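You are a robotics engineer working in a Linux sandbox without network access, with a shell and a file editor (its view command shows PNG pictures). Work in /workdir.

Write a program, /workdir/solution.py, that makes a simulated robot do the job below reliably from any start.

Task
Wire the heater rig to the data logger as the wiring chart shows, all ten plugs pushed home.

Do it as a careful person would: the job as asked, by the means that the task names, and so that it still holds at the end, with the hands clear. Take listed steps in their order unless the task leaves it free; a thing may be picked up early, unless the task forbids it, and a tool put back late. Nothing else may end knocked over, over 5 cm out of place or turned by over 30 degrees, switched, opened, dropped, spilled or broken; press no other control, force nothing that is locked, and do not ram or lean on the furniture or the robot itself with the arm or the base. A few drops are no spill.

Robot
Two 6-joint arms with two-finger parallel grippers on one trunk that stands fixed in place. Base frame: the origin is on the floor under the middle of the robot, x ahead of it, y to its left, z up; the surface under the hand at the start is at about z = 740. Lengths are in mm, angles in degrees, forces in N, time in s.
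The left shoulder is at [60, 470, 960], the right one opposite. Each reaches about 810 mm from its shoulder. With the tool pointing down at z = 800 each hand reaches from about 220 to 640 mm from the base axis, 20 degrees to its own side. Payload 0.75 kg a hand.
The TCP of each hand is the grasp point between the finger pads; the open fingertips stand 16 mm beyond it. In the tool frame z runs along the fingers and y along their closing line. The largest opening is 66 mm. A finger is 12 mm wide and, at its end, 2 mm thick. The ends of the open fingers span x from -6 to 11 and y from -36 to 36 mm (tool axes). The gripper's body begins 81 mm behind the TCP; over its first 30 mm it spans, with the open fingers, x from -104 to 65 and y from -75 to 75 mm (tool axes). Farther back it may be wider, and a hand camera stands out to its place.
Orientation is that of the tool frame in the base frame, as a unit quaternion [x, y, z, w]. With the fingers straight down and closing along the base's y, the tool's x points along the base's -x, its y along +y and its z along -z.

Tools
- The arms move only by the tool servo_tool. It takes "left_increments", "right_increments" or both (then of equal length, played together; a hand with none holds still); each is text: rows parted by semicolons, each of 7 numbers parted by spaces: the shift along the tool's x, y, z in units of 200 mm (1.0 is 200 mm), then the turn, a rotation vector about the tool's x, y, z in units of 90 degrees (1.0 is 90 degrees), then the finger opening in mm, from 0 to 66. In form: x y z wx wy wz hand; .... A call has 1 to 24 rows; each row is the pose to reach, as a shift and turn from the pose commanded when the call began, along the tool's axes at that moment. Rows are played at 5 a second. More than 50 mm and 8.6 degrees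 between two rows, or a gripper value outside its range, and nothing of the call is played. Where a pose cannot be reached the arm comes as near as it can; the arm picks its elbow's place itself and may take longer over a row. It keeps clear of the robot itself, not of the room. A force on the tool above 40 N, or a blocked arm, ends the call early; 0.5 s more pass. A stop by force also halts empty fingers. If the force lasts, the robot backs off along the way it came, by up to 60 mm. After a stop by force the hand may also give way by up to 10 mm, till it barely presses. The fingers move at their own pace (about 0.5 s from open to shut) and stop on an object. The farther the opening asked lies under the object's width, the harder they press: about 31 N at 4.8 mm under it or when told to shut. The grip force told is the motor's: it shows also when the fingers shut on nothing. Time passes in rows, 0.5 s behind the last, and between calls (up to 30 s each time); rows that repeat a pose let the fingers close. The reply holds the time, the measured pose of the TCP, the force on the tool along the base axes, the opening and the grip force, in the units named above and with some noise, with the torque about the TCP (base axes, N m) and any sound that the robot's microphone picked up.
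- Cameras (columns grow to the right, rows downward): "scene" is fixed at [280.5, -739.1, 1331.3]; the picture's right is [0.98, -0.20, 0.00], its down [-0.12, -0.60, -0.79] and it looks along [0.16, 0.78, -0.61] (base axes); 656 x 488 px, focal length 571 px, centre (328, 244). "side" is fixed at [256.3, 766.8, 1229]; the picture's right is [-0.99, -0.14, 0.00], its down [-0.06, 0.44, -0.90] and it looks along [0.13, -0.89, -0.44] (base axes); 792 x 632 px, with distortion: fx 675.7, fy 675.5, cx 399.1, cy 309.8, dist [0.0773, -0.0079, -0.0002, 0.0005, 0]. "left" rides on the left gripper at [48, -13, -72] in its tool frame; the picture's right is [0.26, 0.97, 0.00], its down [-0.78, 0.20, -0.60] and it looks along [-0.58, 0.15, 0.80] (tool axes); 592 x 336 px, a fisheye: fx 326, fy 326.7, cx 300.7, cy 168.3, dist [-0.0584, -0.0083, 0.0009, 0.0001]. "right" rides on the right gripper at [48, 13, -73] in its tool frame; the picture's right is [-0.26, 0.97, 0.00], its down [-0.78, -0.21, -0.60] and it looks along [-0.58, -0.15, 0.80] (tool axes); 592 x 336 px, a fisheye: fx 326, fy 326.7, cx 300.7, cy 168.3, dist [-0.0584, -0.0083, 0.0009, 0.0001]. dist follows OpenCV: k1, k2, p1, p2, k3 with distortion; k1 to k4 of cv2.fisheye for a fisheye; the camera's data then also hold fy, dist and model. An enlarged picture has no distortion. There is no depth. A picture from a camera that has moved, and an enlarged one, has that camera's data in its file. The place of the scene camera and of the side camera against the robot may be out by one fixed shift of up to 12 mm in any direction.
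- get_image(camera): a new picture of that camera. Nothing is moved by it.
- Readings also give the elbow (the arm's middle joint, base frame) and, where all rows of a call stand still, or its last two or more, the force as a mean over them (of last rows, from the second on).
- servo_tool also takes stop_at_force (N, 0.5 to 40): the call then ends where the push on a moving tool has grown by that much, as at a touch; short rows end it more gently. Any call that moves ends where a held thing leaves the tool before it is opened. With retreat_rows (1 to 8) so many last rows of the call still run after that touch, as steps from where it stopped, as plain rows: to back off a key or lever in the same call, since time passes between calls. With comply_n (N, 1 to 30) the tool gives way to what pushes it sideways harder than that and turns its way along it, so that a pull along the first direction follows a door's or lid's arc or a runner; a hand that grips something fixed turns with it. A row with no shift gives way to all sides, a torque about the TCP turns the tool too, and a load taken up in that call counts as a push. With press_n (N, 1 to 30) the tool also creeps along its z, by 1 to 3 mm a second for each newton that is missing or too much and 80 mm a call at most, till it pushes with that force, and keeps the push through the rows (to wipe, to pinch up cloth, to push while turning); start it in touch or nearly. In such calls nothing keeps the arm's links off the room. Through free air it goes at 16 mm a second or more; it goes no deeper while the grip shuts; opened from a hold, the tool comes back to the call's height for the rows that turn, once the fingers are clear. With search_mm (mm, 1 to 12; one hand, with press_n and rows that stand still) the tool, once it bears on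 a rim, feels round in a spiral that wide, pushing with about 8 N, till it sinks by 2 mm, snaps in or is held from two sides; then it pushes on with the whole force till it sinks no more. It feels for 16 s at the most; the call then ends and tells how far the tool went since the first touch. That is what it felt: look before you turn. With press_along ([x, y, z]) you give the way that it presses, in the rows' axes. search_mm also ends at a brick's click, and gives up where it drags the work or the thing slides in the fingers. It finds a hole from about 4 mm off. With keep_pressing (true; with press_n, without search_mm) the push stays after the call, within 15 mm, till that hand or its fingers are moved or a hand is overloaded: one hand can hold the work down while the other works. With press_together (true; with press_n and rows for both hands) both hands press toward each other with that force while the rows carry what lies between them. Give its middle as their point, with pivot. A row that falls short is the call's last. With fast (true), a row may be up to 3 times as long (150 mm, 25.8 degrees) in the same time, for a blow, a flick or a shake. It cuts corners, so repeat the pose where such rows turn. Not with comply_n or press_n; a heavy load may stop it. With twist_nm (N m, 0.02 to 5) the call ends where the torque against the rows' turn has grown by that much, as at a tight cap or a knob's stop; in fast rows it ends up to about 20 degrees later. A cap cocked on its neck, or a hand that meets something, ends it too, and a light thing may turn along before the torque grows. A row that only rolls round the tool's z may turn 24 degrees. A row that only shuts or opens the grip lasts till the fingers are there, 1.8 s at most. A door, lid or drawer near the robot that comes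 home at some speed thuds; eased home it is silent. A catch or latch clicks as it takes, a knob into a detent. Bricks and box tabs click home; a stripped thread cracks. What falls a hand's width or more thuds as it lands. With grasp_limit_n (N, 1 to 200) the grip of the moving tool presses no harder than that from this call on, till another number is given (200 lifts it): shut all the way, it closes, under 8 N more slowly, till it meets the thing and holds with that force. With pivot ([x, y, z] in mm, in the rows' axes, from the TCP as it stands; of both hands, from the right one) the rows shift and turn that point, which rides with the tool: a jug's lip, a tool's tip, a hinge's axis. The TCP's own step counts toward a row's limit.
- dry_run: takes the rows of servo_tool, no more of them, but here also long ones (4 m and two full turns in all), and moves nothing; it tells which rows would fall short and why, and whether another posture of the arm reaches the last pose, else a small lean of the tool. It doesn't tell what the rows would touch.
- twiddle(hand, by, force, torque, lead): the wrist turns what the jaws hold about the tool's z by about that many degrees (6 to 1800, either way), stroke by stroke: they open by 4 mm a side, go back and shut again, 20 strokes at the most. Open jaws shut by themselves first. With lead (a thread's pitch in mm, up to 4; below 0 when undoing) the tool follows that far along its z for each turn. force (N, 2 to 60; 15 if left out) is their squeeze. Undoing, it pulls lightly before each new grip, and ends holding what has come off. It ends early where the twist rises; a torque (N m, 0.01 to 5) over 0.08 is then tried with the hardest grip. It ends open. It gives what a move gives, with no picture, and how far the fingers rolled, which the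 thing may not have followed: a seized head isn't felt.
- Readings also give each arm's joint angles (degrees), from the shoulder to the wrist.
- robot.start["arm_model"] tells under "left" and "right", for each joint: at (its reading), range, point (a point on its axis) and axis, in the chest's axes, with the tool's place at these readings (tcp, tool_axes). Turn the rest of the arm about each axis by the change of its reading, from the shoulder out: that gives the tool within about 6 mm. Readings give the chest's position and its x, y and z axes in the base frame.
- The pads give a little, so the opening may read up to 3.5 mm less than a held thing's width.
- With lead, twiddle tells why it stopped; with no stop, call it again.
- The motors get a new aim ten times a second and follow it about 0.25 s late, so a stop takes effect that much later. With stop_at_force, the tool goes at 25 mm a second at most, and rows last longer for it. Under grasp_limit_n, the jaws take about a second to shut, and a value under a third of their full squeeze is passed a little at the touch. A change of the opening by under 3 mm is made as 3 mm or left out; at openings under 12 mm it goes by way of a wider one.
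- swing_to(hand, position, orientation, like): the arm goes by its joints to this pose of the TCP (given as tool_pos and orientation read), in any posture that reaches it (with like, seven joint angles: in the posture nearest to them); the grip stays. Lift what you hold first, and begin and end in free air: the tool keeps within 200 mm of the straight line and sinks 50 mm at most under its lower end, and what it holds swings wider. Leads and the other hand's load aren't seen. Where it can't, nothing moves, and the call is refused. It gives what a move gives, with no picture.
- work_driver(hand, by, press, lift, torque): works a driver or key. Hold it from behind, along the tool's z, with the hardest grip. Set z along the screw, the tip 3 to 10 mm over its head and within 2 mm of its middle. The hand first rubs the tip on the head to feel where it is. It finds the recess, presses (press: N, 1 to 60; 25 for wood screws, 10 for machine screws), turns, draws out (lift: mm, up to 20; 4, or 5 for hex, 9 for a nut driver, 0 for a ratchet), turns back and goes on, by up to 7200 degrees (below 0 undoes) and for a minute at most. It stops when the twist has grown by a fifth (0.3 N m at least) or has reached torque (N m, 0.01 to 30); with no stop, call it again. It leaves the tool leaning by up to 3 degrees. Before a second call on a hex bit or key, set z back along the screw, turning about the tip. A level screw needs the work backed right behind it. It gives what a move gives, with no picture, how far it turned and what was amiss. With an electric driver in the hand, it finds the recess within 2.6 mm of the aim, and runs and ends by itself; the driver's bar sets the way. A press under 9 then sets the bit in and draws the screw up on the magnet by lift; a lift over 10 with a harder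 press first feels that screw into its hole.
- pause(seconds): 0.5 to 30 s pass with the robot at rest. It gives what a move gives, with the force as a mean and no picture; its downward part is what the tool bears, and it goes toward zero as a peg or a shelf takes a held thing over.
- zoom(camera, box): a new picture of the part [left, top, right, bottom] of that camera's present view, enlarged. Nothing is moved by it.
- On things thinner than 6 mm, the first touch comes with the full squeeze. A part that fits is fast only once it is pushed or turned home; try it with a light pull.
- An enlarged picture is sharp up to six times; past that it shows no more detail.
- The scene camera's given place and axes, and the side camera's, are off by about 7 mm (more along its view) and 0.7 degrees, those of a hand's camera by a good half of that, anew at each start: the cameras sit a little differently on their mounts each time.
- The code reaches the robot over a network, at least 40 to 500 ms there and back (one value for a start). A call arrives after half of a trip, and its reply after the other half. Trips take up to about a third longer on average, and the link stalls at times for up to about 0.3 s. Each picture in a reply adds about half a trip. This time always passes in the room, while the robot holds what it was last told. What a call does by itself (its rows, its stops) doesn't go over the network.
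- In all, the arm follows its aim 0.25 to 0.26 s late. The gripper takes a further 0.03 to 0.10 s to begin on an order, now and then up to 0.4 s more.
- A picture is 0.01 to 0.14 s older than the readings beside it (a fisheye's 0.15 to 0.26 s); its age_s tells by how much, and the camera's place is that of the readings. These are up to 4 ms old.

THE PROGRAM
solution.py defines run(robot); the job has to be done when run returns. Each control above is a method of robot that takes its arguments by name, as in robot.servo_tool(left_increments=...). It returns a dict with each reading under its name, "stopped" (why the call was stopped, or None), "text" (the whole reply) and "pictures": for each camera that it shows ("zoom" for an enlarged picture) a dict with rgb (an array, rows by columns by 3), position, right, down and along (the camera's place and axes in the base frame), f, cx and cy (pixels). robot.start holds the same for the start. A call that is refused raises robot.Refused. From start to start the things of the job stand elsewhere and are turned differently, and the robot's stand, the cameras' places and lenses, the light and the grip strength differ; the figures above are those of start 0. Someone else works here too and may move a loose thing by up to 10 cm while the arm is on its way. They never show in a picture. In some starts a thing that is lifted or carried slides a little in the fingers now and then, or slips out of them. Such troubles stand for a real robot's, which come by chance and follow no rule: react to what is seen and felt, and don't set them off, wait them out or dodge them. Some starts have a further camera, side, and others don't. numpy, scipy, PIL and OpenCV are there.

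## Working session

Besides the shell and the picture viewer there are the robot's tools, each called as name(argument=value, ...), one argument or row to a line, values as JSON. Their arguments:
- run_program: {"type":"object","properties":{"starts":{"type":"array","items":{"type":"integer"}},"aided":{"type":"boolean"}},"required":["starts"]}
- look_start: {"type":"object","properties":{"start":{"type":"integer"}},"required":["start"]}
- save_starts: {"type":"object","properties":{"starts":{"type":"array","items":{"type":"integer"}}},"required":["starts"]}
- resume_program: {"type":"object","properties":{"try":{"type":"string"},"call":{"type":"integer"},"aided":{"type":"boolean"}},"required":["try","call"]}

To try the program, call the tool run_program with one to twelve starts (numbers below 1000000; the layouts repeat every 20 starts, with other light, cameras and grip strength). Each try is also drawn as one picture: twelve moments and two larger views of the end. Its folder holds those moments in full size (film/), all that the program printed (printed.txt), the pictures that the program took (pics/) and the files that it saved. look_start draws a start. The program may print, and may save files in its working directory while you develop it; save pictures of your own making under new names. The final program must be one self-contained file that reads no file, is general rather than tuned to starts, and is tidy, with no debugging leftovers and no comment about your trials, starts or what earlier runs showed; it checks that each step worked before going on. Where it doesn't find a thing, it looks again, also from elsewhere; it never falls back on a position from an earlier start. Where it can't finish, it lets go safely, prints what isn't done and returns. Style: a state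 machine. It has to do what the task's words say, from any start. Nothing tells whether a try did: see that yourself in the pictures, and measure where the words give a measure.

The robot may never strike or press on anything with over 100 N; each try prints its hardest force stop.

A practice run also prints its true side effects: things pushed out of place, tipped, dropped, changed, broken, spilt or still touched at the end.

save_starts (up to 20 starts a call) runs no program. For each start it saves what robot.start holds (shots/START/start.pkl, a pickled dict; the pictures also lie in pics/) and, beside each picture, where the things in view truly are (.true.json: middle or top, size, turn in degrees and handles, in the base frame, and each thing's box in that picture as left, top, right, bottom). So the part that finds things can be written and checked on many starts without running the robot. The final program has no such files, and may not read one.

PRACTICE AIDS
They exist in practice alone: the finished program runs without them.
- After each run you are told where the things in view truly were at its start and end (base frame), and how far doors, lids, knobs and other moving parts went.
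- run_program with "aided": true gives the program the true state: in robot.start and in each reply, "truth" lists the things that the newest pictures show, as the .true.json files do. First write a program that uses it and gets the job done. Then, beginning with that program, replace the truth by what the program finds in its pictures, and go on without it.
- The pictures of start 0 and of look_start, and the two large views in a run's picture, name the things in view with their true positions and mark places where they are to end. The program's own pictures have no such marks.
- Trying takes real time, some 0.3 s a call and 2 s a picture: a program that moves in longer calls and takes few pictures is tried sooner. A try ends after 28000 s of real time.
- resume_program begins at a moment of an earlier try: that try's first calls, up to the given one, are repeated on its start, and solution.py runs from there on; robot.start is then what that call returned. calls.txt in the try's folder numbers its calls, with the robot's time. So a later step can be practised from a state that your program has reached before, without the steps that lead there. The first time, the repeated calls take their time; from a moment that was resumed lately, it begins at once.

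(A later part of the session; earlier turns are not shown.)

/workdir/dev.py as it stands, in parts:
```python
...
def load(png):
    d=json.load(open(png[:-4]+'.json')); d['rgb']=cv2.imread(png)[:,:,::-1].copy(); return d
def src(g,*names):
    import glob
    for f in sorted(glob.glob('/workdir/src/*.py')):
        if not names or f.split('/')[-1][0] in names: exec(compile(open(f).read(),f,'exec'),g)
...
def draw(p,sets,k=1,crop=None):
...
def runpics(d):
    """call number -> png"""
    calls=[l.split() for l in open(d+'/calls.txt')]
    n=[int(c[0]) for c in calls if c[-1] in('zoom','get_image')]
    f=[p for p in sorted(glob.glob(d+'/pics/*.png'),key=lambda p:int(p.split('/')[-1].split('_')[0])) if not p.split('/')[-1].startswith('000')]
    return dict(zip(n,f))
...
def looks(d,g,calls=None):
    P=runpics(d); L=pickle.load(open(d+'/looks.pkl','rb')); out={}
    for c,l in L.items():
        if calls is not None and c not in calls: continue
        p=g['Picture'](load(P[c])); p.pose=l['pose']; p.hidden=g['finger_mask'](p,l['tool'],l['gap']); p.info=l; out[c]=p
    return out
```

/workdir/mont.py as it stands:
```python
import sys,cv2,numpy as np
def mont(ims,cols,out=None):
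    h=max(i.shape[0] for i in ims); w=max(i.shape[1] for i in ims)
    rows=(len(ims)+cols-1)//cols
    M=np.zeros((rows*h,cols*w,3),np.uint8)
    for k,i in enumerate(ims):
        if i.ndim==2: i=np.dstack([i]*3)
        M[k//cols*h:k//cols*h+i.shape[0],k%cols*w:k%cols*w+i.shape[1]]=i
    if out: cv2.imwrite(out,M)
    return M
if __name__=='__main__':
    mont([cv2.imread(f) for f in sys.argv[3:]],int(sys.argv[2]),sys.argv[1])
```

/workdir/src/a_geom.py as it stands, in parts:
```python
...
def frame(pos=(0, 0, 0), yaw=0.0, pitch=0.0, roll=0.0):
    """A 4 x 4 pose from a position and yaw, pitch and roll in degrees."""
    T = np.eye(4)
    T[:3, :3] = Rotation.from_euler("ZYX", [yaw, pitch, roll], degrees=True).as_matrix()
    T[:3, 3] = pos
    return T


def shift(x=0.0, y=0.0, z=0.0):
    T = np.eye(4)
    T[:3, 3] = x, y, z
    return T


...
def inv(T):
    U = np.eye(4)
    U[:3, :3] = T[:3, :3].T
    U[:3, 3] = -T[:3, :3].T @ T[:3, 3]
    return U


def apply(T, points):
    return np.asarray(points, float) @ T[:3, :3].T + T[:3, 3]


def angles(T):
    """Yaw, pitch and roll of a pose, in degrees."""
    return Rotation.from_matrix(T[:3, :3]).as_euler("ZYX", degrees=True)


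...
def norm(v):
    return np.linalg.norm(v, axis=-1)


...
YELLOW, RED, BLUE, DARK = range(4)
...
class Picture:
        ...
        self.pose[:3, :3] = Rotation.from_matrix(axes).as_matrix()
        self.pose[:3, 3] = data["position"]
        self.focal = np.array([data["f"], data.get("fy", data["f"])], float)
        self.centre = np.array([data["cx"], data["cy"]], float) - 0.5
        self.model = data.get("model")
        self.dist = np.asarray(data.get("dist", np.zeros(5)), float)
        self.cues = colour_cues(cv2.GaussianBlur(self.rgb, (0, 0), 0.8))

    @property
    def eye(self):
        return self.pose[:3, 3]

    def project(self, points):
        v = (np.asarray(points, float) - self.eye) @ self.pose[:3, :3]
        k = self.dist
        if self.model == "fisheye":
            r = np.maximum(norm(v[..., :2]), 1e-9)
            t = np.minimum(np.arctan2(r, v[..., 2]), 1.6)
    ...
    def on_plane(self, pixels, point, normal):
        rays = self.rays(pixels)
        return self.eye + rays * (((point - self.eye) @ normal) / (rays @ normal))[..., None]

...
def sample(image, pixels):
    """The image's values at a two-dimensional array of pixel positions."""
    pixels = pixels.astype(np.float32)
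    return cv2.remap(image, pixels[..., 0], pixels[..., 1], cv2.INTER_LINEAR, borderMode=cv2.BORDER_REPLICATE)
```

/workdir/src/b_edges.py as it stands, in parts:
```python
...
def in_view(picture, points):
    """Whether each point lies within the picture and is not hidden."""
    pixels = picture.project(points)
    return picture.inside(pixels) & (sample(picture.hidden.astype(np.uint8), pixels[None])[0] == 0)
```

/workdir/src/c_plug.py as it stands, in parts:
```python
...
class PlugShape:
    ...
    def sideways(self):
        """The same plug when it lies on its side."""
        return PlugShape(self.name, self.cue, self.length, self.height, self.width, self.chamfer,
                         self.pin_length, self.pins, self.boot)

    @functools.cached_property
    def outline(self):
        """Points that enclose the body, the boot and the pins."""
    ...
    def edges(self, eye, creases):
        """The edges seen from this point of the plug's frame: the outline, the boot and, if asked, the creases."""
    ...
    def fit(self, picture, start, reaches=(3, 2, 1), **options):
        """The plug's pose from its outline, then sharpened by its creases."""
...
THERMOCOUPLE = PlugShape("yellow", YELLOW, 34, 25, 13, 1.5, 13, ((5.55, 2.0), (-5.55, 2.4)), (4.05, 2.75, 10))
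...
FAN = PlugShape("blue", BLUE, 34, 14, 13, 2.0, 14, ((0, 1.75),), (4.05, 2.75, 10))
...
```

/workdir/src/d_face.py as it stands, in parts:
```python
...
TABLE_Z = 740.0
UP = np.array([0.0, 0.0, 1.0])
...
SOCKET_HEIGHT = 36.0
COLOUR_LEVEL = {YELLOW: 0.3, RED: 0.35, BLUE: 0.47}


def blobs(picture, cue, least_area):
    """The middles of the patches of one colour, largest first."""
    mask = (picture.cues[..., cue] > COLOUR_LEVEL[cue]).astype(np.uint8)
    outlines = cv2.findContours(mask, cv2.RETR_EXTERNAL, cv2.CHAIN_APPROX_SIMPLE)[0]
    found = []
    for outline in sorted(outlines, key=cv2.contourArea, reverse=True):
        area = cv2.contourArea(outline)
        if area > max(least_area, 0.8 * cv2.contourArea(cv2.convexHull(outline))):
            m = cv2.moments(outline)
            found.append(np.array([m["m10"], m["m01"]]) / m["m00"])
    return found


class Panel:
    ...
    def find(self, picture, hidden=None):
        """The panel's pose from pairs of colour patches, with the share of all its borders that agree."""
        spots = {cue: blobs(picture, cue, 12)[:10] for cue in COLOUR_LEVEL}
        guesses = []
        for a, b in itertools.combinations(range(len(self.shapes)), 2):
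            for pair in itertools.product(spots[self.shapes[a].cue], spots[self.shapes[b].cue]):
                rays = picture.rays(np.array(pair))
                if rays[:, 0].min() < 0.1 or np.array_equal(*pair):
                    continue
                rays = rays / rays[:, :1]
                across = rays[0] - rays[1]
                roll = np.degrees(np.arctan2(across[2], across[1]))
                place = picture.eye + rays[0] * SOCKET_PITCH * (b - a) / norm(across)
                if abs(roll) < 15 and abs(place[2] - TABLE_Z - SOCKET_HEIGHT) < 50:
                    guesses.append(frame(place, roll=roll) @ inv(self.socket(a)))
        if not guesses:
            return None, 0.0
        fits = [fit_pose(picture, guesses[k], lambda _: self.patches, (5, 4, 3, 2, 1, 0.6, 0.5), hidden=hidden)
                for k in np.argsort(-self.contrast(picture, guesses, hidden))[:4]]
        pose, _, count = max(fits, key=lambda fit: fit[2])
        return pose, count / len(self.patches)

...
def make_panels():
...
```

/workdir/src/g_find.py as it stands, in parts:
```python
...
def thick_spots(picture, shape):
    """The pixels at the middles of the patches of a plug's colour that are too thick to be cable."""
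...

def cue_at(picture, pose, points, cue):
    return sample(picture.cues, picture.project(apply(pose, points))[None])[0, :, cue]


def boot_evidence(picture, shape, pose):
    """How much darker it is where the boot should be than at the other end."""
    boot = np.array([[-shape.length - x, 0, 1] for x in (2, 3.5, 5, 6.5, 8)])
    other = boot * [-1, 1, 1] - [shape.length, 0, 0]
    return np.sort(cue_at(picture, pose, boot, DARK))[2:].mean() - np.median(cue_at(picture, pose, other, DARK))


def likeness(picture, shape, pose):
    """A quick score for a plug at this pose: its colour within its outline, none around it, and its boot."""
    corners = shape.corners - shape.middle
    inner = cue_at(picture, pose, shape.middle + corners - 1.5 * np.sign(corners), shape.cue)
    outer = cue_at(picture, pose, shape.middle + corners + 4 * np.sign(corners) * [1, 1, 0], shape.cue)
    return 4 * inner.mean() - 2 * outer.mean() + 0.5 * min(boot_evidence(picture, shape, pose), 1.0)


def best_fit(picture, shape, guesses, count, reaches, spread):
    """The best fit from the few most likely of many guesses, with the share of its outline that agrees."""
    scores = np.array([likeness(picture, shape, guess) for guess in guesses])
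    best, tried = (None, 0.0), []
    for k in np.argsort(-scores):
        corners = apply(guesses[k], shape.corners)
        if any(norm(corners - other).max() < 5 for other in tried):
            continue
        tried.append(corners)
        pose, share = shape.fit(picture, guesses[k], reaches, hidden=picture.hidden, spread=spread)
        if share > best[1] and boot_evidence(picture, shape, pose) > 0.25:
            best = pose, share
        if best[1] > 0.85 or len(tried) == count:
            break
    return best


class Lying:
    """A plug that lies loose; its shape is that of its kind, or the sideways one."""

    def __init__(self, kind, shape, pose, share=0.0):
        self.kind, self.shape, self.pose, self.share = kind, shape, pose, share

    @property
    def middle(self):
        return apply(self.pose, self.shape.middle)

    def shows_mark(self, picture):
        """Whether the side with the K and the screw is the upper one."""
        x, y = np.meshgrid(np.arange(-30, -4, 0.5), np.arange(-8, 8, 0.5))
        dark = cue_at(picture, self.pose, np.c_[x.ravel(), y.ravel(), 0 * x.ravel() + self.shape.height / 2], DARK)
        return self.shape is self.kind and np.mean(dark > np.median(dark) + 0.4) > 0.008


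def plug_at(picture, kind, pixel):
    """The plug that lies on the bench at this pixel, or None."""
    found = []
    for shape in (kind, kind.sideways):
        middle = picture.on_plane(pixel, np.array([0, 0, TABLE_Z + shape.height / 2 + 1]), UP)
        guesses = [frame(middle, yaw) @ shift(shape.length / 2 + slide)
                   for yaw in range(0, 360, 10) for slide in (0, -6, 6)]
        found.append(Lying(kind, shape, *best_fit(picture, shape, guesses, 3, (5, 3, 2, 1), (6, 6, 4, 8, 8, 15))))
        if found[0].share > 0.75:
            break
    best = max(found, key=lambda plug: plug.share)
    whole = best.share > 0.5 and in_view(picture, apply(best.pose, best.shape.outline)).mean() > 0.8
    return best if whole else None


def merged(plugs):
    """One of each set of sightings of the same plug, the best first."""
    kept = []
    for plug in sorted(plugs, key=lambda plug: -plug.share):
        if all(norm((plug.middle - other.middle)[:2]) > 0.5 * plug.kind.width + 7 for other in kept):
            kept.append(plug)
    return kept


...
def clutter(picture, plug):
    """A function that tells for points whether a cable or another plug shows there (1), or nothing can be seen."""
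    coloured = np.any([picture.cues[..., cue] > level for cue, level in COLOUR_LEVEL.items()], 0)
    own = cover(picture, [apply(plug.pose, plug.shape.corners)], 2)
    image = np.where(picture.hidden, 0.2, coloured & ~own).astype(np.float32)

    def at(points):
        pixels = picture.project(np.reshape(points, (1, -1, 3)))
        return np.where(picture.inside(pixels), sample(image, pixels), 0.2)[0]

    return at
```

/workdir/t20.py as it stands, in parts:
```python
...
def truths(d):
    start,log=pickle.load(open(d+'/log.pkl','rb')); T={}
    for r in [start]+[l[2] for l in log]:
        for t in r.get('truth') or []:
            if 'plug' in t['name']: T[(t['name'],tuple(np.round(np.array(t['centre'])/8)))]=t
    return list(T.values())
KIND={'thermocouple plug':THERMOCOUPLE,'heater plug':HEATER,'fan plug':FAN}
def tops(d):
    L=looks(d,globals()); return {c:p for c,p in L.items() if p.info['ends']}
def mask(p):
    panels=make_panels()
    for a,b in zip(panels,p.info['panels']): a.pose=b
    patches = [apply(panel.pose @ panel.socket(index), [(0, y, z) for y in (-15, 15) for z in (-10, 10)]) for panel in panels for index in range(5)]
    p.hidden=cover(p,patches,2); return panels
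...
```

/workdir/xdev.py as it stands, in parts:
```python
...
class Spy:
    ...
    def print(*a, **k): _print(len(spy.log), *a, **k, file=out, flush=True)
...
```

View /workdir/v/a.png

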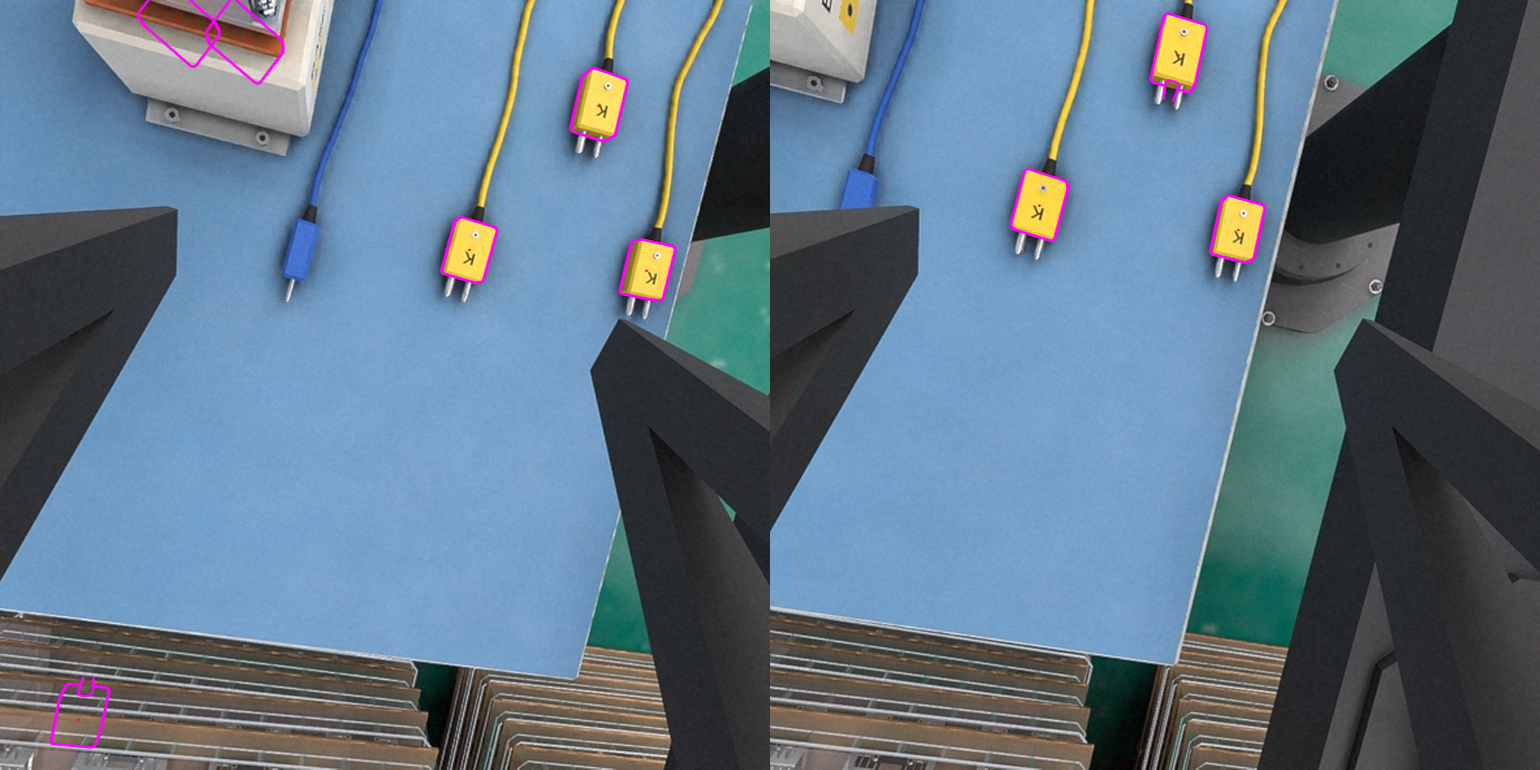

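```bash
cd /workdir; cat > t22.py <<'E'
from t20 import *
def feats(p,shape,pose):
    L=shape.length
    g=lambda xs,ys,z,cue: cue_at(p,pose,[(x,y,z) for x in xs for y in ys],cue).reshape(len(xs),len(ys))
    body=np.median(g(np.linspace(-L+4,-4,6),np.linspace(-.3,.3,3)*shape.width,shape.height/2,DARK))
    around=np.median(np.r_[g(np.linspace(-L-12,12,9),np.array([-1,1])*(shape.width/2+14),-6,DARK).ravel()])
    boot=np.sort(g(-L-np.arange(1.,10),[-1.5,0,1.5],1,DARK).max(1))[-3:].mean()
    cable=np.median(g(-L-np.arange(12.,20,1.5),np.arange(-4,4.1,1),0,shape.cue).max(1))
    pins=[]
    for y,r in shape.pins:
        xs=np.linspace(shape.pin_length*.45,shape.pin_length*.9,4)
        pins.append(np.median(np.minimum(g(xs,[y-r-2.2],0,DARK),g(xs,[y+r+2.2],0,DARK))[:,0]-g(xs,y+np.linspace(-r,r,5),1,DARK).min(1)))
    return boot-around,boot-body,cable,min(pins),max(pins)
def one(s):
    d=f'runs/012_start{s}'; T=truths(d); out=[]
    for c,p in tops(d).items():
        mask(p)
        for name,shape in KIND.items():
            for px in thick_spots(p,shape):
                middle = p.on_plane(px, np.array([0, 0, TABLE_Z + shape.height / 2 + 1]), UP)
                m=[t for t in T if t['name']==name and norm(np.array(t['centre'])[:2]-middle[:2])<20]
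                if m:
                    for flip in (0,180):
                        pose,share=shape.fit(p,frame(middle,m[0]['yaw']+90+flip)@shift(17),(5,3,2,1),hidden=p.hidden,spread=(6,6,4,8,8,15))
                        if in_view(p,apply(pose,shape.outline)).all(): out.append((shape.name,'flip' if flip else 'true',s,c,share,*feats(p,shape,pose)))
                else:
                    guesses = [frame(middle, yaw) @ shift(shape.length / 2 + slide) for yaw in range(0, 360, 10) for slide in (0, -6, 6)]
                    sc=np.array([likeness(p,shape,g) for g in guesses])
                    for k in np.argsort(-sc)[:2]:
                        pose,share=shape.fit(p,guesses[k],(5,3,2,1),hidden=p.hidden,spread=(6,6,4,8,8,15))
                        if share>.45 and in_view(p,apply(pose,shape.outline)).mean()>.8: out.append((shape.name,'false',s,c,share,*feats(p,shape,pose)))
    return out
if __name__=='__main__':
    from multiprocessing import Pool
    O=[o for r in Pool(2).map(one,range(21,33)) for o in r]; pickle.dump(O,open('v/feats.pkl','wb'))
    for k in('yellow','red','blue'):
        for w in('true','flip','false'):
            A=np.array([o[4:] for o in O if o[:2]==(k,w)])
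            if len(A): print(k,w,len(A)); print(np.percentile(A,[0,3,50,97,100],axis=0))
E
export OMP_NUM_THREADS=1 OPENBLAS_NUM_THREADS=1; time python t22.py
```

```text
yellow true 301
[[0.52 0.68 0.96 0.45 0.18 0.29]
 [0.85 0.88 1.   0.45 0.21 0.34]
 [0.95 1.02 1.14 0.45 0.37 0.64]
 [1.   1.14 1.24 0.45 0.59 0.92]
 [1.   1.18 1.27 0.45 0.77 1.1 ]]
yellow flip 300
[[ 0.55  0.29  0.36 -0.2  -0.43 -0.2 ]
 [ 0.77  0.49  0.57 -0.2  -0.3  -0.12]
 [ 0.91  0.8   0.92 -0.2  -0.15 -0.05]
 [ 0.99  0.99  1.14 -0.2  -0.07 -0.02]
 [ 1.    1.13  1.32 -0.18 -0.04 -0.01]]
yellow false 17
[[ 0.46  0.02 -0.09 -0.2  -0.17  0.  ]
 [ 0.46  0.03 -0.09 -0.2  -0.1   0.  ]
 [ 0.52  0.09 -0.02 -0.2   0.    0.01]
 [ 0.56  0.21  0.27  0.03  0.    0.02]
 [ 0.56  0.28  0.34  0.24  0.    0.03]]
red true 91
[[0.82 0.83 0.64 0.55 0.19 0.19]
 [0.84 0.88 0.67 0.55 0.21 0.21]
 [0.96 1.01 0.76 0.55 0.33 0.33]
 [1.   1.12 0.9  0.55 0.66 0.66]
 [1.   1.13 0.93 0.55 0.7  0.7 ]]
red flip 91
[[ 0.74 -0.05 -0.26 -0.1  -0.6  -0.6 ]
 [ 0.76 -0.05 -0.2  -0.1  -0.58 -0.58]
 [ 0.93  0.13 -0.1  -0.1  -0.42 -0.42]
 [ 1.    0.25  0.07 -0.1  -0.18 -0.18]
 [ 1.    0.33  0.08 -0.1  -0.16 -0.16]]
red false 3
[[ 0.48  1.19  0.66  0.46 -0.03 -0.03]
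 [ 0.48  1.19  0.66  0.46 -0.03 -0.03]
 [ 0.52  1.2   0.68  0.48 -0.02 -0.02]
 [ 0.52  1.23  0.68  0.49 -0.02 -0.02]
 [ 0.52  1.23  0.68  0.49 -0.02 -0.02]]
blue true 49
[[0.72 0.81 0.73 0.48 0.15 0.15]
 [0.85 0.87 0.74 0.49 0.18 0.18]
 [0.97 0.97 0.82 0.54 0.36 0.36]
 [1.   1.07 0.94 0.59 0.52 0.52]
 [1.   1.1  0.97 0.6  0.66 0.66]]
blue flip 50
[[ 0.69  0.01 -0.03  0.18 -0.5  -0.5 ]
 [ 0.77  0.14 -0.02  0.18 -0.47 -0.47]
 [ 0.91  0.26  0.1   0.23 -0.31 -0.31]
 [ 1.    0.46  0.43  0.27 -0.2  -0.2 ]
 [ 1.    0.54  0.51  0.28 -0.16 -0.16]]
real	0m39.047s
user	1m13.087s
sys	0m1.056s
```

```bash
cd /workdir; cat > replay.py <<'E'
"""replay a run with its own solution.py and the new xdev, to get looks.pkl"""
from dev import *
import sys,os
d=os.path.abspath(sys.argv[1]); N=int(sys.argv[2]); start,log=pickle.load(open(d+'/log.pkl','rb')); P=runpics(d)
class Stop(BaseException): pass
class R:
    class Refused(Exception): pass
    def __init__(s): s.start=start; s.n=0
    def __getattr__(s,name):
        def f(**k):
            if s.n>=N: raise Stop
            n,kk,r=log[s.n]; s.n+=1
            assert n==name,(s.n,n,name); r=dict(r)
            if s.n in P: r['pictures']={c:dict(p,rgb=cv2.imread(P[s.n])[:,:,::-1].copy()) for c,p in r['pictures'].items()}
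            return r
        return f
code=open(d+'/solution.py').read().split('import pickle, time, copy')[0]+open('xdev.py').read()
os.makedirs('v/rp',exist_ok=True); os.chdir('v/rp'); g={}; exec(code,g)
try: g['run'](R())
except Stop: pass
os.system(f'cp looks.pkl {d}/')
E
export OMP_NUM_THREADS=1 OPENBLAS_NUM_THREADS=1; time python replay.py runs/011_start0 545; tail -5 v/rp/trace.txt; grep == v/rp/trace.txt | head -30 | tr '\n' ';'
```

```text
home 7 setbacks 5 real s 83
541   ! heard: snap
542 CH 1 [10.7  0.4  0.5] 0.72 41 [-23.5  -1.6   0.2]
543   ! stopped in row 6 (right hand): the arm was blocked; the commanded pose is now the measured one
543 push: stopped in row 6 (right hand): the arm was blocked; the commanded pose is now the measured one
543 == recover 83 81 CH 1
0 == calibrate 0 0 ;36 == survey 4 4 ;46 == choose 9 9 ;46 == fetch 9 9 TACHO;58 == carry 9 9 TACHO;60 == insert 9 9 TACHO;71 == push 10 10 TACHO;81 == pair 10 10 FAN;83 == fetch 10 10 FAN;95 == carry 10 11 FAN;97 == insert 10 11 FAN;108 == push 11 11 FAN;118 == survey 11 11 FAN;142 == choose 18 19 FAN;142 == fetch 19 19 HEATER;154 == pair 19 19 24 V;156 == fetch 19 19 24 V;166 == carry 20 20 24 V;168 == insert 20 20 HEATER;179 == push 20 20 HEATER;187 == carry 20 21 HEATER;188 == insert 20 21 24 V;199 == push 21 21 24 V;209 == survey 21 21 24 V;237 == choose 29 29 24 V;237 == fetch 29 29 CH 3;247 == pair 30 30 FIN;273 == fetch 39 39 FIN;321 == carry 54 53 FIN;323 == insert 54 53 CH 3;
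real	1m23.066s
user	1m19.958s
sys	0m1.214s
```

```bash
cd /workdir; cat > t23.py <<'E'
from dev import *
src(globals())
L=looks('runs/011_start0',globals()); ks=sorted(L); ims=[]
rig,logger=make_panels()
for c in (340,520,535,542):
    p=L[c]; nxt=L[ks[ks.index(c)+1]].info if c!=542 else p.info
    e=[e for e in nxt['ends'] if e[0]==p.info['end']][0]; e0=[e for e in p.info['ends'] if e[0]==p.info['end']][0]
    ih=e[2] if e[2] is not None else e0[2]
    panel=logger if 'CH' in e[0] else rig
    pose=p.info['tool']@ih; print(c,e[0],'face',e[3][:3,3],angles(e[3]),'panel',p.info['panels'][panel is logger][:3,3],'inhand',ih[:3,3],angles(pose), 'eye',apply(inv(pose),p.eye))
    ims.append(draw(p,[(apply(pose,THERMOCOUPLE.edges(apply(inv(pose),p.eye),True).points),(255,0,255)),(apply(e[3],panel.patches.points),(0,0,255))],1.25))
mont(ims,2,'v/a.png')
E
python t23.py
```

```text
340 CH 3 face [ 535.74 -173.59  774.93] [ 0.3  -0.09 -0.1 ] panel [ 533.85 -173.12  776.  ] inhand [-16.94  -0.02  21.4 ] [ 0.3  -0.5   0.18] eye [-97.97  13.07  54.68]
520 AIR face [536.9  116.35 775.36] [ 0.58 -0.06  0.26] panel [536.06 116.99 776.  ] inhand [-16.64   0.1   21.92] [ 0.48 -0.24  0.  ] eye [-97.94 -11.77  57.02]
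535 CH 1 face [ 536.31 -173.08  774.93] [ 0.06 -0.21  0.31] panel [ 533.85 -173.12  776.  ] inhand [-16.22  -0.09  21.54] [ 0.04 -0.34  0.52] eye [-97.15  13.53  55.45]
542 CH 1 face [ 536.85 -173.9   774.41] [-0.01 -0.2   0.21] panel [ 533.85 -173.12  776.  ] inhand [-16.19  -0.07  21.47] [ 0.27 -0.47  0.08] eye [-97.03  13.54  55.5 ]
```

View /workdir/v/a.png

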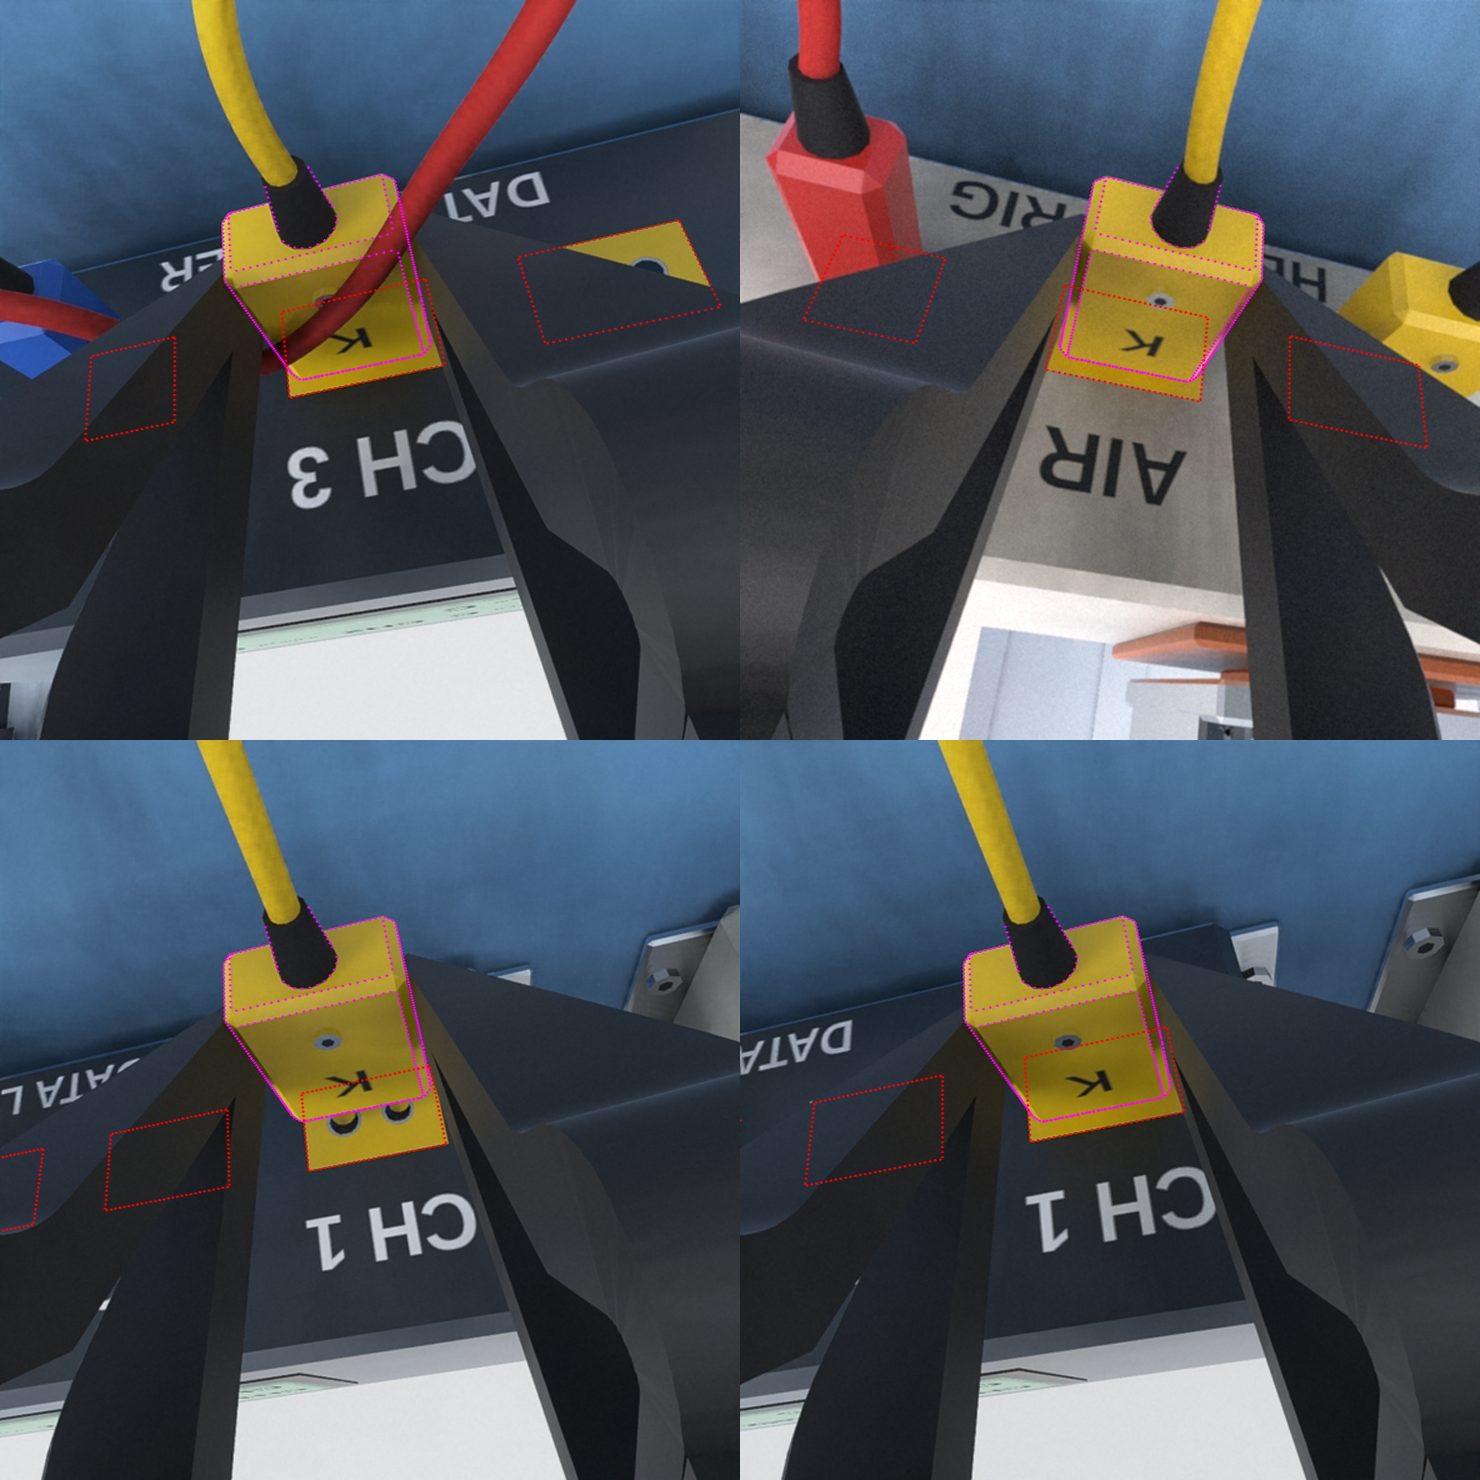

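```bash
cd /workdir; python - <<'E'
import re
s=open('src/g_find.py').read()
a=s.index('def cue_at'); b=s.index('class Lying')
s=s[:a]+'''def cue_at(picture, pose, points, cue):
    return sample(picture.cues, picture.project(apply(pose, points))[None])[0, :, cue]


def cue_grid(picture, pose, xs, ys, z, cue):
    """A cue on a level grid in a plug's frame, one row for each x."""
    return cue_at(picture, pose, [(x, y, z) for x in xs for y in ys], cue).reshape(len(xs), len(ys))


def cable_colour(picture, shape, pose):
    behind = -shape.length - np.arange(12, 20, 1.5)
    return np.median(cue_grid(picture, pose, behind, np.arange(-4, 5), 0, shape.cue).max(1))


def signs_of_plug(picture, shape, pose):
    """How many of three signs show at this pose: the black boot, the cable behind it and the bright pins."""
    def darkness(xs, ys, z):
        return cue_grid(picture, pose, xs, ys, z, DARK)

    body = darkness(np.linspace(4 - shape.length, -4, 6), np.array([-0.3, 0, 0.3]) * shape.width, shape.height / 2)
    boot = np.sort(darkness(-shape.length - np.arange(1, 10), (-1.5, 0, 1.5), 1).max(1))[-3:].mean()
    along = np.linspace(0.45, 0.9, 4) * shape.pin_length
    pins = max(np.median(darkness(along, (y - radius - 2.2, y + radius + 2.2), 0).min(1)
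                         - darkness(along, y + np.linspace(-radius, radius, 5), 1).min(1)) for y, radius in shape.pins)
    cable = cable_colour(picture, shape, pose)
    return sum((boot > np.median(body) + 0.5, cable > 0.85 * COLOUR_LEVEL[shape.cue], pins > 0.1))


def likeness(picture, shape, pose):
    """A quick score for a plug at this pose: its colour within its outline, none around it, and its cable."""
    corners = shape.corners - shape.middle
    inner = cue_at(picture, pose, shape.middle + corners - 1.5 * np.sign(corners), shape.cue)
    outer = cue_at(picture, pose, shape.middle + corners + 4 * np.sign(corners) * [1, 1, 0], shape.cue)
    return 4 * inner.mean() - 2 * outer.mean() + 0.5 * cable_colour(picture, shape, pose)


def fits_from(picture, shape, guesses, count, reaches, spread):
    """Fits from the few most likely of many guesses, each with the share of its outline that agrees."""
    scores = np.array([likeness(picture, shape, guess) for guess in guesses])
    tried = []
    for k in np.argsort(-scores):
        corners = apply(guesses[k], shape.corners)
        if len(tried) < count and all(norm(corners - other).max() > 4 for other in tried):
            tried.append(corners)
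            yield shape.fit(picture, guesses[k], reaches, hidden=picture.hidden, spread=spread)


def best_fit(*search):
    return max(fits_from(*search), key=lambda fit: fit[1])


'''+s[b:]
a=s.index('def plug_at'); b=s.index('def merged')
s=s[:a]+'''def plug_at(picture, kind, pixel):
    """The plug that lies on the bench at this pixel, or None."""
    best, score = None, 0.0
    for shape in (kind, kind.sideways) if kind is THERMOCOUPLE else (kind,):
        middle = picture.on_plane(pixel, np.array([0, 0, TABLE_Z + shape.height / 2 + 0.5]), UP)
        guesses = [frame(middle, yaw) @ shift(shape.length / 2 + slide)
                   for yaw in range(0, 360, 10) for slide in (0, -6, 6)]
        for pose, share in fits_from(picture, shape, guesses, 4, (5, 3, 2, 1), (6, 6, 2, 4, 2.5, 15)):
            signs = signs_of_plug(picture, shape, pose)
            whole = in_view(picture, apply(pose, shape.outline)).mean() > 0.8
            rating = share + 0.15 * signs - 0.08 * (shape is not kind)
            if whole and signs >= 2 and rating > max(score, 0.92):
                best, score = Lying(kind, shape, pose, share), rating
            if score > 1.3:
                return best
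    return best


'''+s[b:]
open('src/g_find.py','w').write(s)
s=open('src/c_plug.py').read()
s=s.replace('''                         self.pin_length, self.pins, self.boot)

    @functools.cached_property
    def outline''','''                         self.pin_length, ((0, self.pins[0][1]),), self.boot)

    @functools.cached_property
    def outline''')
open('src/c_plug.py','w').write(s)
E
export OMP_NUM_THREADS=1 OPENBLAS_NUM_THREADS=1; time python t20.py
```

```text
hits 469 bad 11 miss 30 false 0 s/pic 0.8544427106777825
yellow [0.67 0.88 0.92 0.95] [1.49 0.61 1.26 2.33] [ 1.65 -0.01  0.3   0.01]
red [0.8  0.82 0.9  0.95] [1.41 0.55 1.98 2.97] [ 0.83 -0.02  0.42 -0.45]
blue [0.66 0.86 0.92 0.96] [0.92 1.02 1.38 1.15] [ 0.08 -0.    0.41 -0.09]
hit 21 69 yellow 0.79 0.79 True -0.65 -1 5 0.51 -0.10 -5
hit 26 38 yellow 0.59 1.00 True -8 -0.86 7 -0.32 0.75 7
hit 27 38 yellow 0.91 0.95 False 8 -8 5 0.38 1 -2
hit 27 51 yellow 1.00 0.86 False 4 -8 5 -2 3 2
hit 27 53 yellow 1.00 0.51 False 2 -7 5 -0.80 1 -2
hit 27 53 yellow 1.00 0.87 False 3 -7 6 0.01 0.23 0.51
hit 27 57 yellow 1.00 0.62 False 2 -5 5 -1 0.53 3
hit 27 57 yellow 1.00 0.93 False 2 -7 6 -1 4 -2
hit 28 61 yellow 0.89 0.80 True -0.97 2 7 1 -2 7
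hit 30 59 yellow 0.71 0.72 True 9 0.37 7 0.07 -1 3
hit 32 40 blue 0.58 0.50 False -5 -0.40 0.35 -7 -1 -0.77
miss 23 61 red 0.90 509 -376 746
miss 24 40 red 0.90 438 175 746
miss 24 53 yellow 1.00 328 -223 746
miss 24 59 yellow 1.00 328 -223 746
miss 24 61 yellow 1.00 328 -223 746
miss 25 40 blue 1.00 464 263 746
miss 27 38 blue 1.00 377 250 746
miss 27 40 blue 1.00 377 250 746
miss 27 42 blue 1.00 377 250 746
miss 27 48 blue 1.00 377 250 746
miss 27 51 blue 1.00 402 -245 746
miss 27 53 blue 1.00 402 -245 746
miss 27 59 blue 1.00 402 -245 746
miss 27 61 yellow 1.00 226 -200 746
miss 27 61 blue 1.00 402 -245 746
miss 28 46 yellow 0.95 266 177 746
miss 28 51 blue 1.00 391 -176 747
miss 29 51 blue 1.00 454 -171 746
miss 30 38 blue 1.00 494 246 746
miss 30 40 blue 1.00 494 246 746
miss 30 51 blue 1.00 467 -249 746
miss 31 38 blue 1.00 470 217 746
miss 31 40 blue 1.00 470 217 746
miss 31 48 blue 1.00 470 217 746
miss 31 51 blue 1.00 474 -279 746
real	1m3.608s
user	1m50.826s
sys	0m1.679s
```

```bash
cd /workdir; cat > t21.py <<'E'
from t20 import *
ims=[]
for s,c,shape,mid in [(24,53,THERMOCOUPLE,(328,-223)),(24,59,THERMOCOUPLE,(328,-223)),(27,61,THERMOCOUPLE,(226,-200)),(27,53,THERMOCOUPLE,(226,-200)),(27,40,FAN,(377,250)),(31,40,FAN,(470,217)),(30,51,FAN,(467,-249)),(25,40,FAN,(464,263))]:
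    d=f'runs/012_start{s}'; p=looks(d,globals(),[c])[c]; mask(p); S=thick_spots(p,shape); m=np.array([[*mid,746.]]); u=p.project(m)[0]
    print(s,c,'cue max',p.cues[int(u[1])-15:int(u[1])+15,int(u[0])-15:int(u[0])+15,shape.cue].max().round(2),'bench',np.median(p.cues[...,shape.cue]).round(2), p.rgb[int(u[1]),int(u[0])])
    sets=[(m,(0,0,255))]
    for px in S:
        if norm(px-u)>40: continue
        middle = p.on_plane(px, np.array([0, 0, TABLE_Z + shape.height / 2 + .5]), UP)
        guesses = [frame(middle, yaw) @ shift(shape.length / 2 + slide) for yaw in range(0, 360, 10) for slide in (0, -6, 6)]
        for k,(pose,share) in enumerate(fits_from(p, shape, guesses, 4, (5, 3, 2, 1), (6, 6, 2, 4, 2.5, 15))):
            print('   ',apply(pose,shape.middle),angles(pose),round(share,2),signs_of_plug(p,shape,pose))
            if k==0: sets.append((apply(pose,shape.edges(apply(inv(pose),p.eye),False).points),(255,0,255)))
    ims.append(draw(p,sets,2.5,360))
mont(ims,4,'v/a.png')
E
python t21.py
```

```text
24 53 cue max 0.45 bench -0.2 [255. 236. 107.]
    [ 327.32 -224.21  746.91] [111.03  -1.75  -4.33] 0.3 2
    [ 326.17 -225.04  747.36] [-102.81   -2.34   -2.19] 0.31 1
    [ 324.75 -221.73  745.24] [-73.1   -2.97  -3.53] 0.35 2
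    [ 326.95 -226.04  748.15] [77.24 -0.95  2.85] 0.26 1
24 59 cue max 0.45 bench -0.2 [255. 240. 109.]
    [ 327.66 -224.16  747.28] [-110.65   -0.34   -0.43] 0.11 2
    [ 326.35 -223.19  747.26] [102.18  -1.62  -0.2 ] 0.19 1
    [ 328.64 -221.92  750.76] [-83.47   3.85   1.78] 0.26 2
    [ 326.86 -222.04  747.87] [77.7   0.55 -0.68] 0.22 1
27 61 cue max 0.45 bench -0.2 [225. 175.  50.]
    [ 230.86 -205.58  747.57] [107.87  -1.    -2.43] 0.18 2
    [ 229.28 -205.39  746.28] [-105.8    -0.56    1.34] 0.13 2
    [ 228.75 -203.61  745.57] [-76.08  -2.1   -3.06] 0.21 2
    [ 230.61 -205.15  747.14] [78.56  0.37 -0.31] 0.15 2
27 53 cue max 0.45 bench -0.2 [239. 186.  52.]
    [ 228.77 -203.37  745.91] [109.36  -1.34  -2.57] 0.23 2
    [ 229.33 -206.96  748.85] [-105.54    1.17   -2.35] 0.25 2
    [ 228.21 -206.25  751.15] [-90.8    1.1   -1.69] 0.51 3
    [ 229.81 -204.84  747.46] [79.32  1.57 -1.31] 0.19 2
27 40 cue max 0.5 bench 0.13 [ 62. 100. 172.]
31 40 cue max 0.52 bench 0.16 [ 90. 137. 221.]
30 51 cue max 0.58 bench 0.18 [ 69. 104. 176.]
25 40 cue max 0.57 bench 0.2 [ 86. 135. 225.]
```

View /workdir/v/a.png

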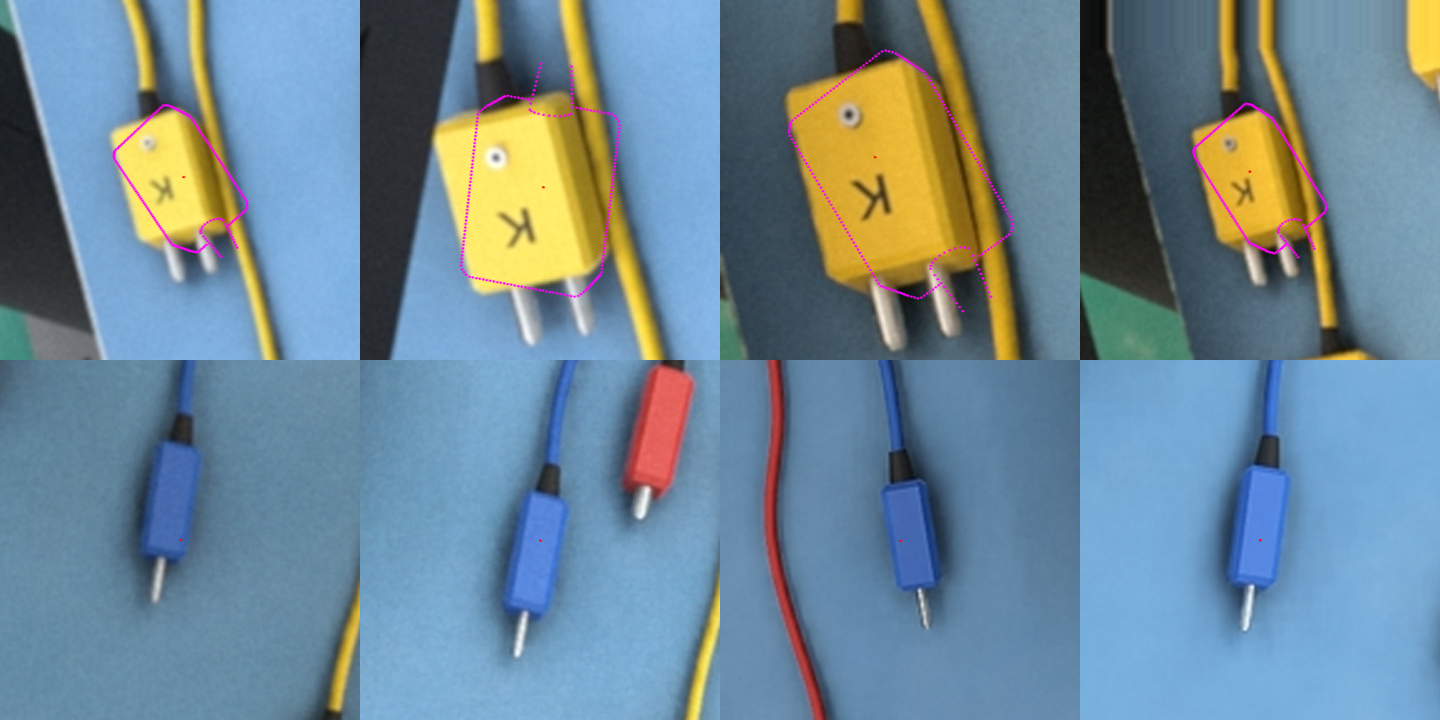

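```bash
cd /workdir; python - <<'E'
s=open('src/g_find.py').read()
a=s.index('def cue_at'); b=s.index('def fits_from')
s=s[:a]+'''def cue_at(picture, poses, points, cue):
    """A cue at some points of a frame; for several poses of that frame, one row for each."""
    poses = np.asarray(poses)
    places = np.asarray(points, float) @ np.swapaxes(poses[..., :3, :3], -1, -2) + poses[..., None, :3, 3]
    return sample(picture.cues, picture.project(np.atleast_3d(places.T).T))[..., cue].reshape(places.shape[:-1])


def cue_grid(picture, poses, xs, ys, z, cue):
    """A cue on a level grid in a plug's frame, with x and y as the last two axes."""
    values = cue_at(picture, poses, [(x, y, z) for x in xs for y in ys], cue)
    return values.reshape(*values.shape[:-1], len(xs), len(ys))


def cable_colour(picture, shape, poses):
    behind = -shape.length - np.arange(12, 20, 2.5)
    return np.median(cue_grid(picture, poses, behind, np.arange(-4, 5, 2), 0, shape.cue).max(-1), -1)


def boot_contrast(picture, shape, poses):
    body = cue_grid(picture, poses, np.linspace(6 - shape.length, -6, 3), (-4, 4), shape.height / 2, DARK)
    boot = cue_grid(picture, poses, -shape.length - np.arange(1, 10, 1.5), (0,), 1, DARK)[..., 0]
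    return np.sort(boot, -1)[..., -2:].mean(-1) - np.median(body, (-2, -1))


def signs_of_plug(picture, shape, pose):
    """How many of three signs show at this pose: the black boot, the cable behind it and the bright pins."""
    def darkness(ys, z):
        return cue_grid(picture, pose, np.linspace(0.45, 0.9, 4) * shape.pin_length, ys, z, DARK).min(1)

    pins = max(np.median(darkness((y - radius - 2.2, y + radius + 2.2), 0) - darkness(y + np.linspace(-radius, radius, 5), 1))
               for y, radius in shape.pins)
    cable = cable_colour(picture, shape, pose)
    return sum((boot_contrast(picture, shape, pose) > 0.45, cable > picture.levels[shape.cue], pins > 0.1))


def likeness(picture, shape, poses):
    """A quick score for a plug at each pose: its colour within its outline, none around it, its boot and cable."""
    corners = shape.corners - shape.middle
    inner = cue_at(picture, poses, shape.middle + corners - 1.5 * np.sign(corners), shape.cue)
    outer = cue_at(picture, poses, shape.middle + corners + 3 * np.sign(corners) * [1, 1, 0], shape.cue)
    return (4 * inner.mean(1) - 2 * outer.mean(1) + 0.5 * cable_colour(picture, shape, poses)
            + 0.4 * np.clip(boot_contrast(picture, shape, poses), 0, 0.8))


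'''+s[b:]
s=s.replace('''    scores = np.array([likeness(picture, shape, guess) for guess in guesses])
    tried = []
    for k in np.argsort(-scores):
''','''    tried = []
    for k in np.argsort(-likeness(picture, shape, guesses))[:100]:
''')
s=s.replace('''        guesses = [frame(middle, yaw) @ shift(shape.length / 2 + slide)
                   for yaw in range(0, 360, 10) for slide in (0, -6, 6)]
        for pose, share in fits_from(picture, shape, guesses, 4, (5, 3, 2, 1), (6, 6, 2, 4, 2.5, 15)):''','''        slides = np.array([shift(shape.length / 2 + x, y) for x in range(-9, 10, 3) for y in range(-6, 7, 2)])
        guesses = np.concatenate([frame(middle, yaw) @ slides for yaw in range(0, 360, 8)])
        for pose, share in fits_from(picture, shape, guesses, 4, (3, 2, 1), (4, 4, 2, 4, 2.5, 10)):''')
s=s.replace("COLOUR_LEVEL[shape.cue]","picture.levels[shape.cue]").replace("COLOUR_LEVEL.items()","picture.levels.items()")
open('src/g_find.py','w').write(s)
s=open('src/d_face.py').read()
s=s.replace("COLOUR_LEVEL = {YELLOW: 0.3, RED: 0.35, BLUE: 0.47}\n","").replace("COLOUR_LEVEL[cue]","picture.levels[cue]").replace("for cue in COLOUR_LEVEL}","for cue in picture.levels}")
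open('src/d_face.py','w').write(s)
s=open('src/a_geom.py').read()
s=s.replace('''    @property
    def eye(self):''','''    @functools.cached_property
    def levels(self):
        """From what value of its cue on a pixel has a plug's colour; blue is judged against the bluish bench."""
        blue = self.cues[::4, ::4, BLUE]
        bench = blue[(blue > 0.105) & (blue < 0.34)]
        return {YELLOW: 0.3, RED: 0.35, BLUE: 0.18 + (np.median(bench) if bench.size > 0.1 * blue.size else 0.2)}

    @property
    def eye(self):''')
open('src/a_geom.py','w').write(s)
E
export OMP_NUM_THREADS=1 OPENBLAS_NUM_THREADS=1; time python t20.py
```

```text
hits 495 bad 10 miss 4 false 0 s/pic 0.729484882619646
yellow [0.63 0.87 0.93 0.95] [1.46 0.6  1.29 2.32] [ 1.66 -0.01  0.33  0.02]
red [0.8  0.83 0.9  0.95] [1.41 0.54 1.94 2.96] [ 0.85 -0.03  0.45 -0.5 ]
blue [0.87 0.89 0.92 0.96] [0.93 0.62 1.51 1.3 ] [ 0.24  0.12  0.53 -0.18]
hit 21 69 yellow 0.79 0.80 True -0.65 -1 6 0.27 0.12 -5
hit 26 38 yellow 0.59 1.00 True -8 -0.86 7 -0.30 0.70 7
hit 27 38 yellow 0.91 0.95 False 8 -8 5 0.40 1 -2
hit 27 51 yellow 1.00 0.86 False 4 -8 5 -2 3 2
hit 27 53 yellow 1.00 0.51 False 2 -7 5 -0.75 1 -2
hit 27 53 yellow 1.00 0.87 False 3 -7 5 -0.38 0.61 0.49
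hit 27 57 yellow 1.00 0.93 False 2 -7 6 -1 4 -2
hit 28 61 yellow 0.89 0.80 True -1 2 7 0.94 -2 7
hit 29 44 yellow 1.00 0.95 False 0.64 -2 5 -0.33 4 0.72
hit 30 42 yellow 1.00 0.94 False 2 3 5 0.05 0.56 1
miss 23 61 red 0.90 509 -376 746
miss 24 40 red 0.90 438 175 746
miss 28 46 yellow 0.95 266 177 746
miss 31 53 yellow 1.00 406 -210 746
real	0m54.146s
user	1m41.314s
sys	0m1.087s
```

```bash
cd /workdir; python - <<'E'
import pickle
s,log=pickle.load(open('runs/011_start0/log.pkl','rb'))
r=log[73][2]; print(r.keys()); print(r['text'][-200:]); 
import numpy as np
for c in (338,339,543,564,565):
    n,k,r=log[c-1]
    if n=='servo_tool':
        rows=np.array([[float(v) for v in x.split()] for x in list(k.values())[0].split(';')]); print(c,len(rows),rows[-1,:3]*200,rows[-1,3:6]*90,r['stopped'],r['right_wrist_force'])
E
```

```text
dict_keys(['stopped', 'text', 'clock', 'left_tool_pos', 'left_orientation', 'left_wrist_force', 'left_mean force', 'left_torque', 'left_finger_gap', 'left_finger_force', 'left_joint angles', 'left_elbow', 'right_tool_pos', 'right_orientation', 'right_wrist_force', 'right_mean force', 'right_torque', 'right_finger_gap', 'right_finger_force', 'right_joint angles', 'right_elbow', "right joints allow a turn about the tool's z of", 'chest position', 'chest axes', 'heard', 'pictures'])
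 -349.2, 1167.1]
right joints allow a turn about the tool's z of: [130.0, -220.0]
chest position: [-0.1, -0.1, 960.0]
chest axes: [[1.0, 0.0, 0.0001], [0.0, 1.0, 0.0], [-0.0001, 0.0, 1.0]]
heard: snap
339 7 [-9.536  -4.1896  0.5816] [ 0.71136 -1.33038  0.40923] None [-25.9, -2.6, -1.3]
543 7 [-15.997  -10.6554   3.6428] [ 0.46692 -0.99909  0.84726] stopped in row 6 (right hand): the arm was blocked; the commanded pose is now the measured one [-0.3, 0.2, 2.3]
565 7 [-15.0832 -10.6076   3.1764] [ 0.56457 -1.49589  1.37574] stopped in row 6 (right hand): the arm was blocked; the commanded pose is now the measured one [0.1, -0.1, 4.1]
```

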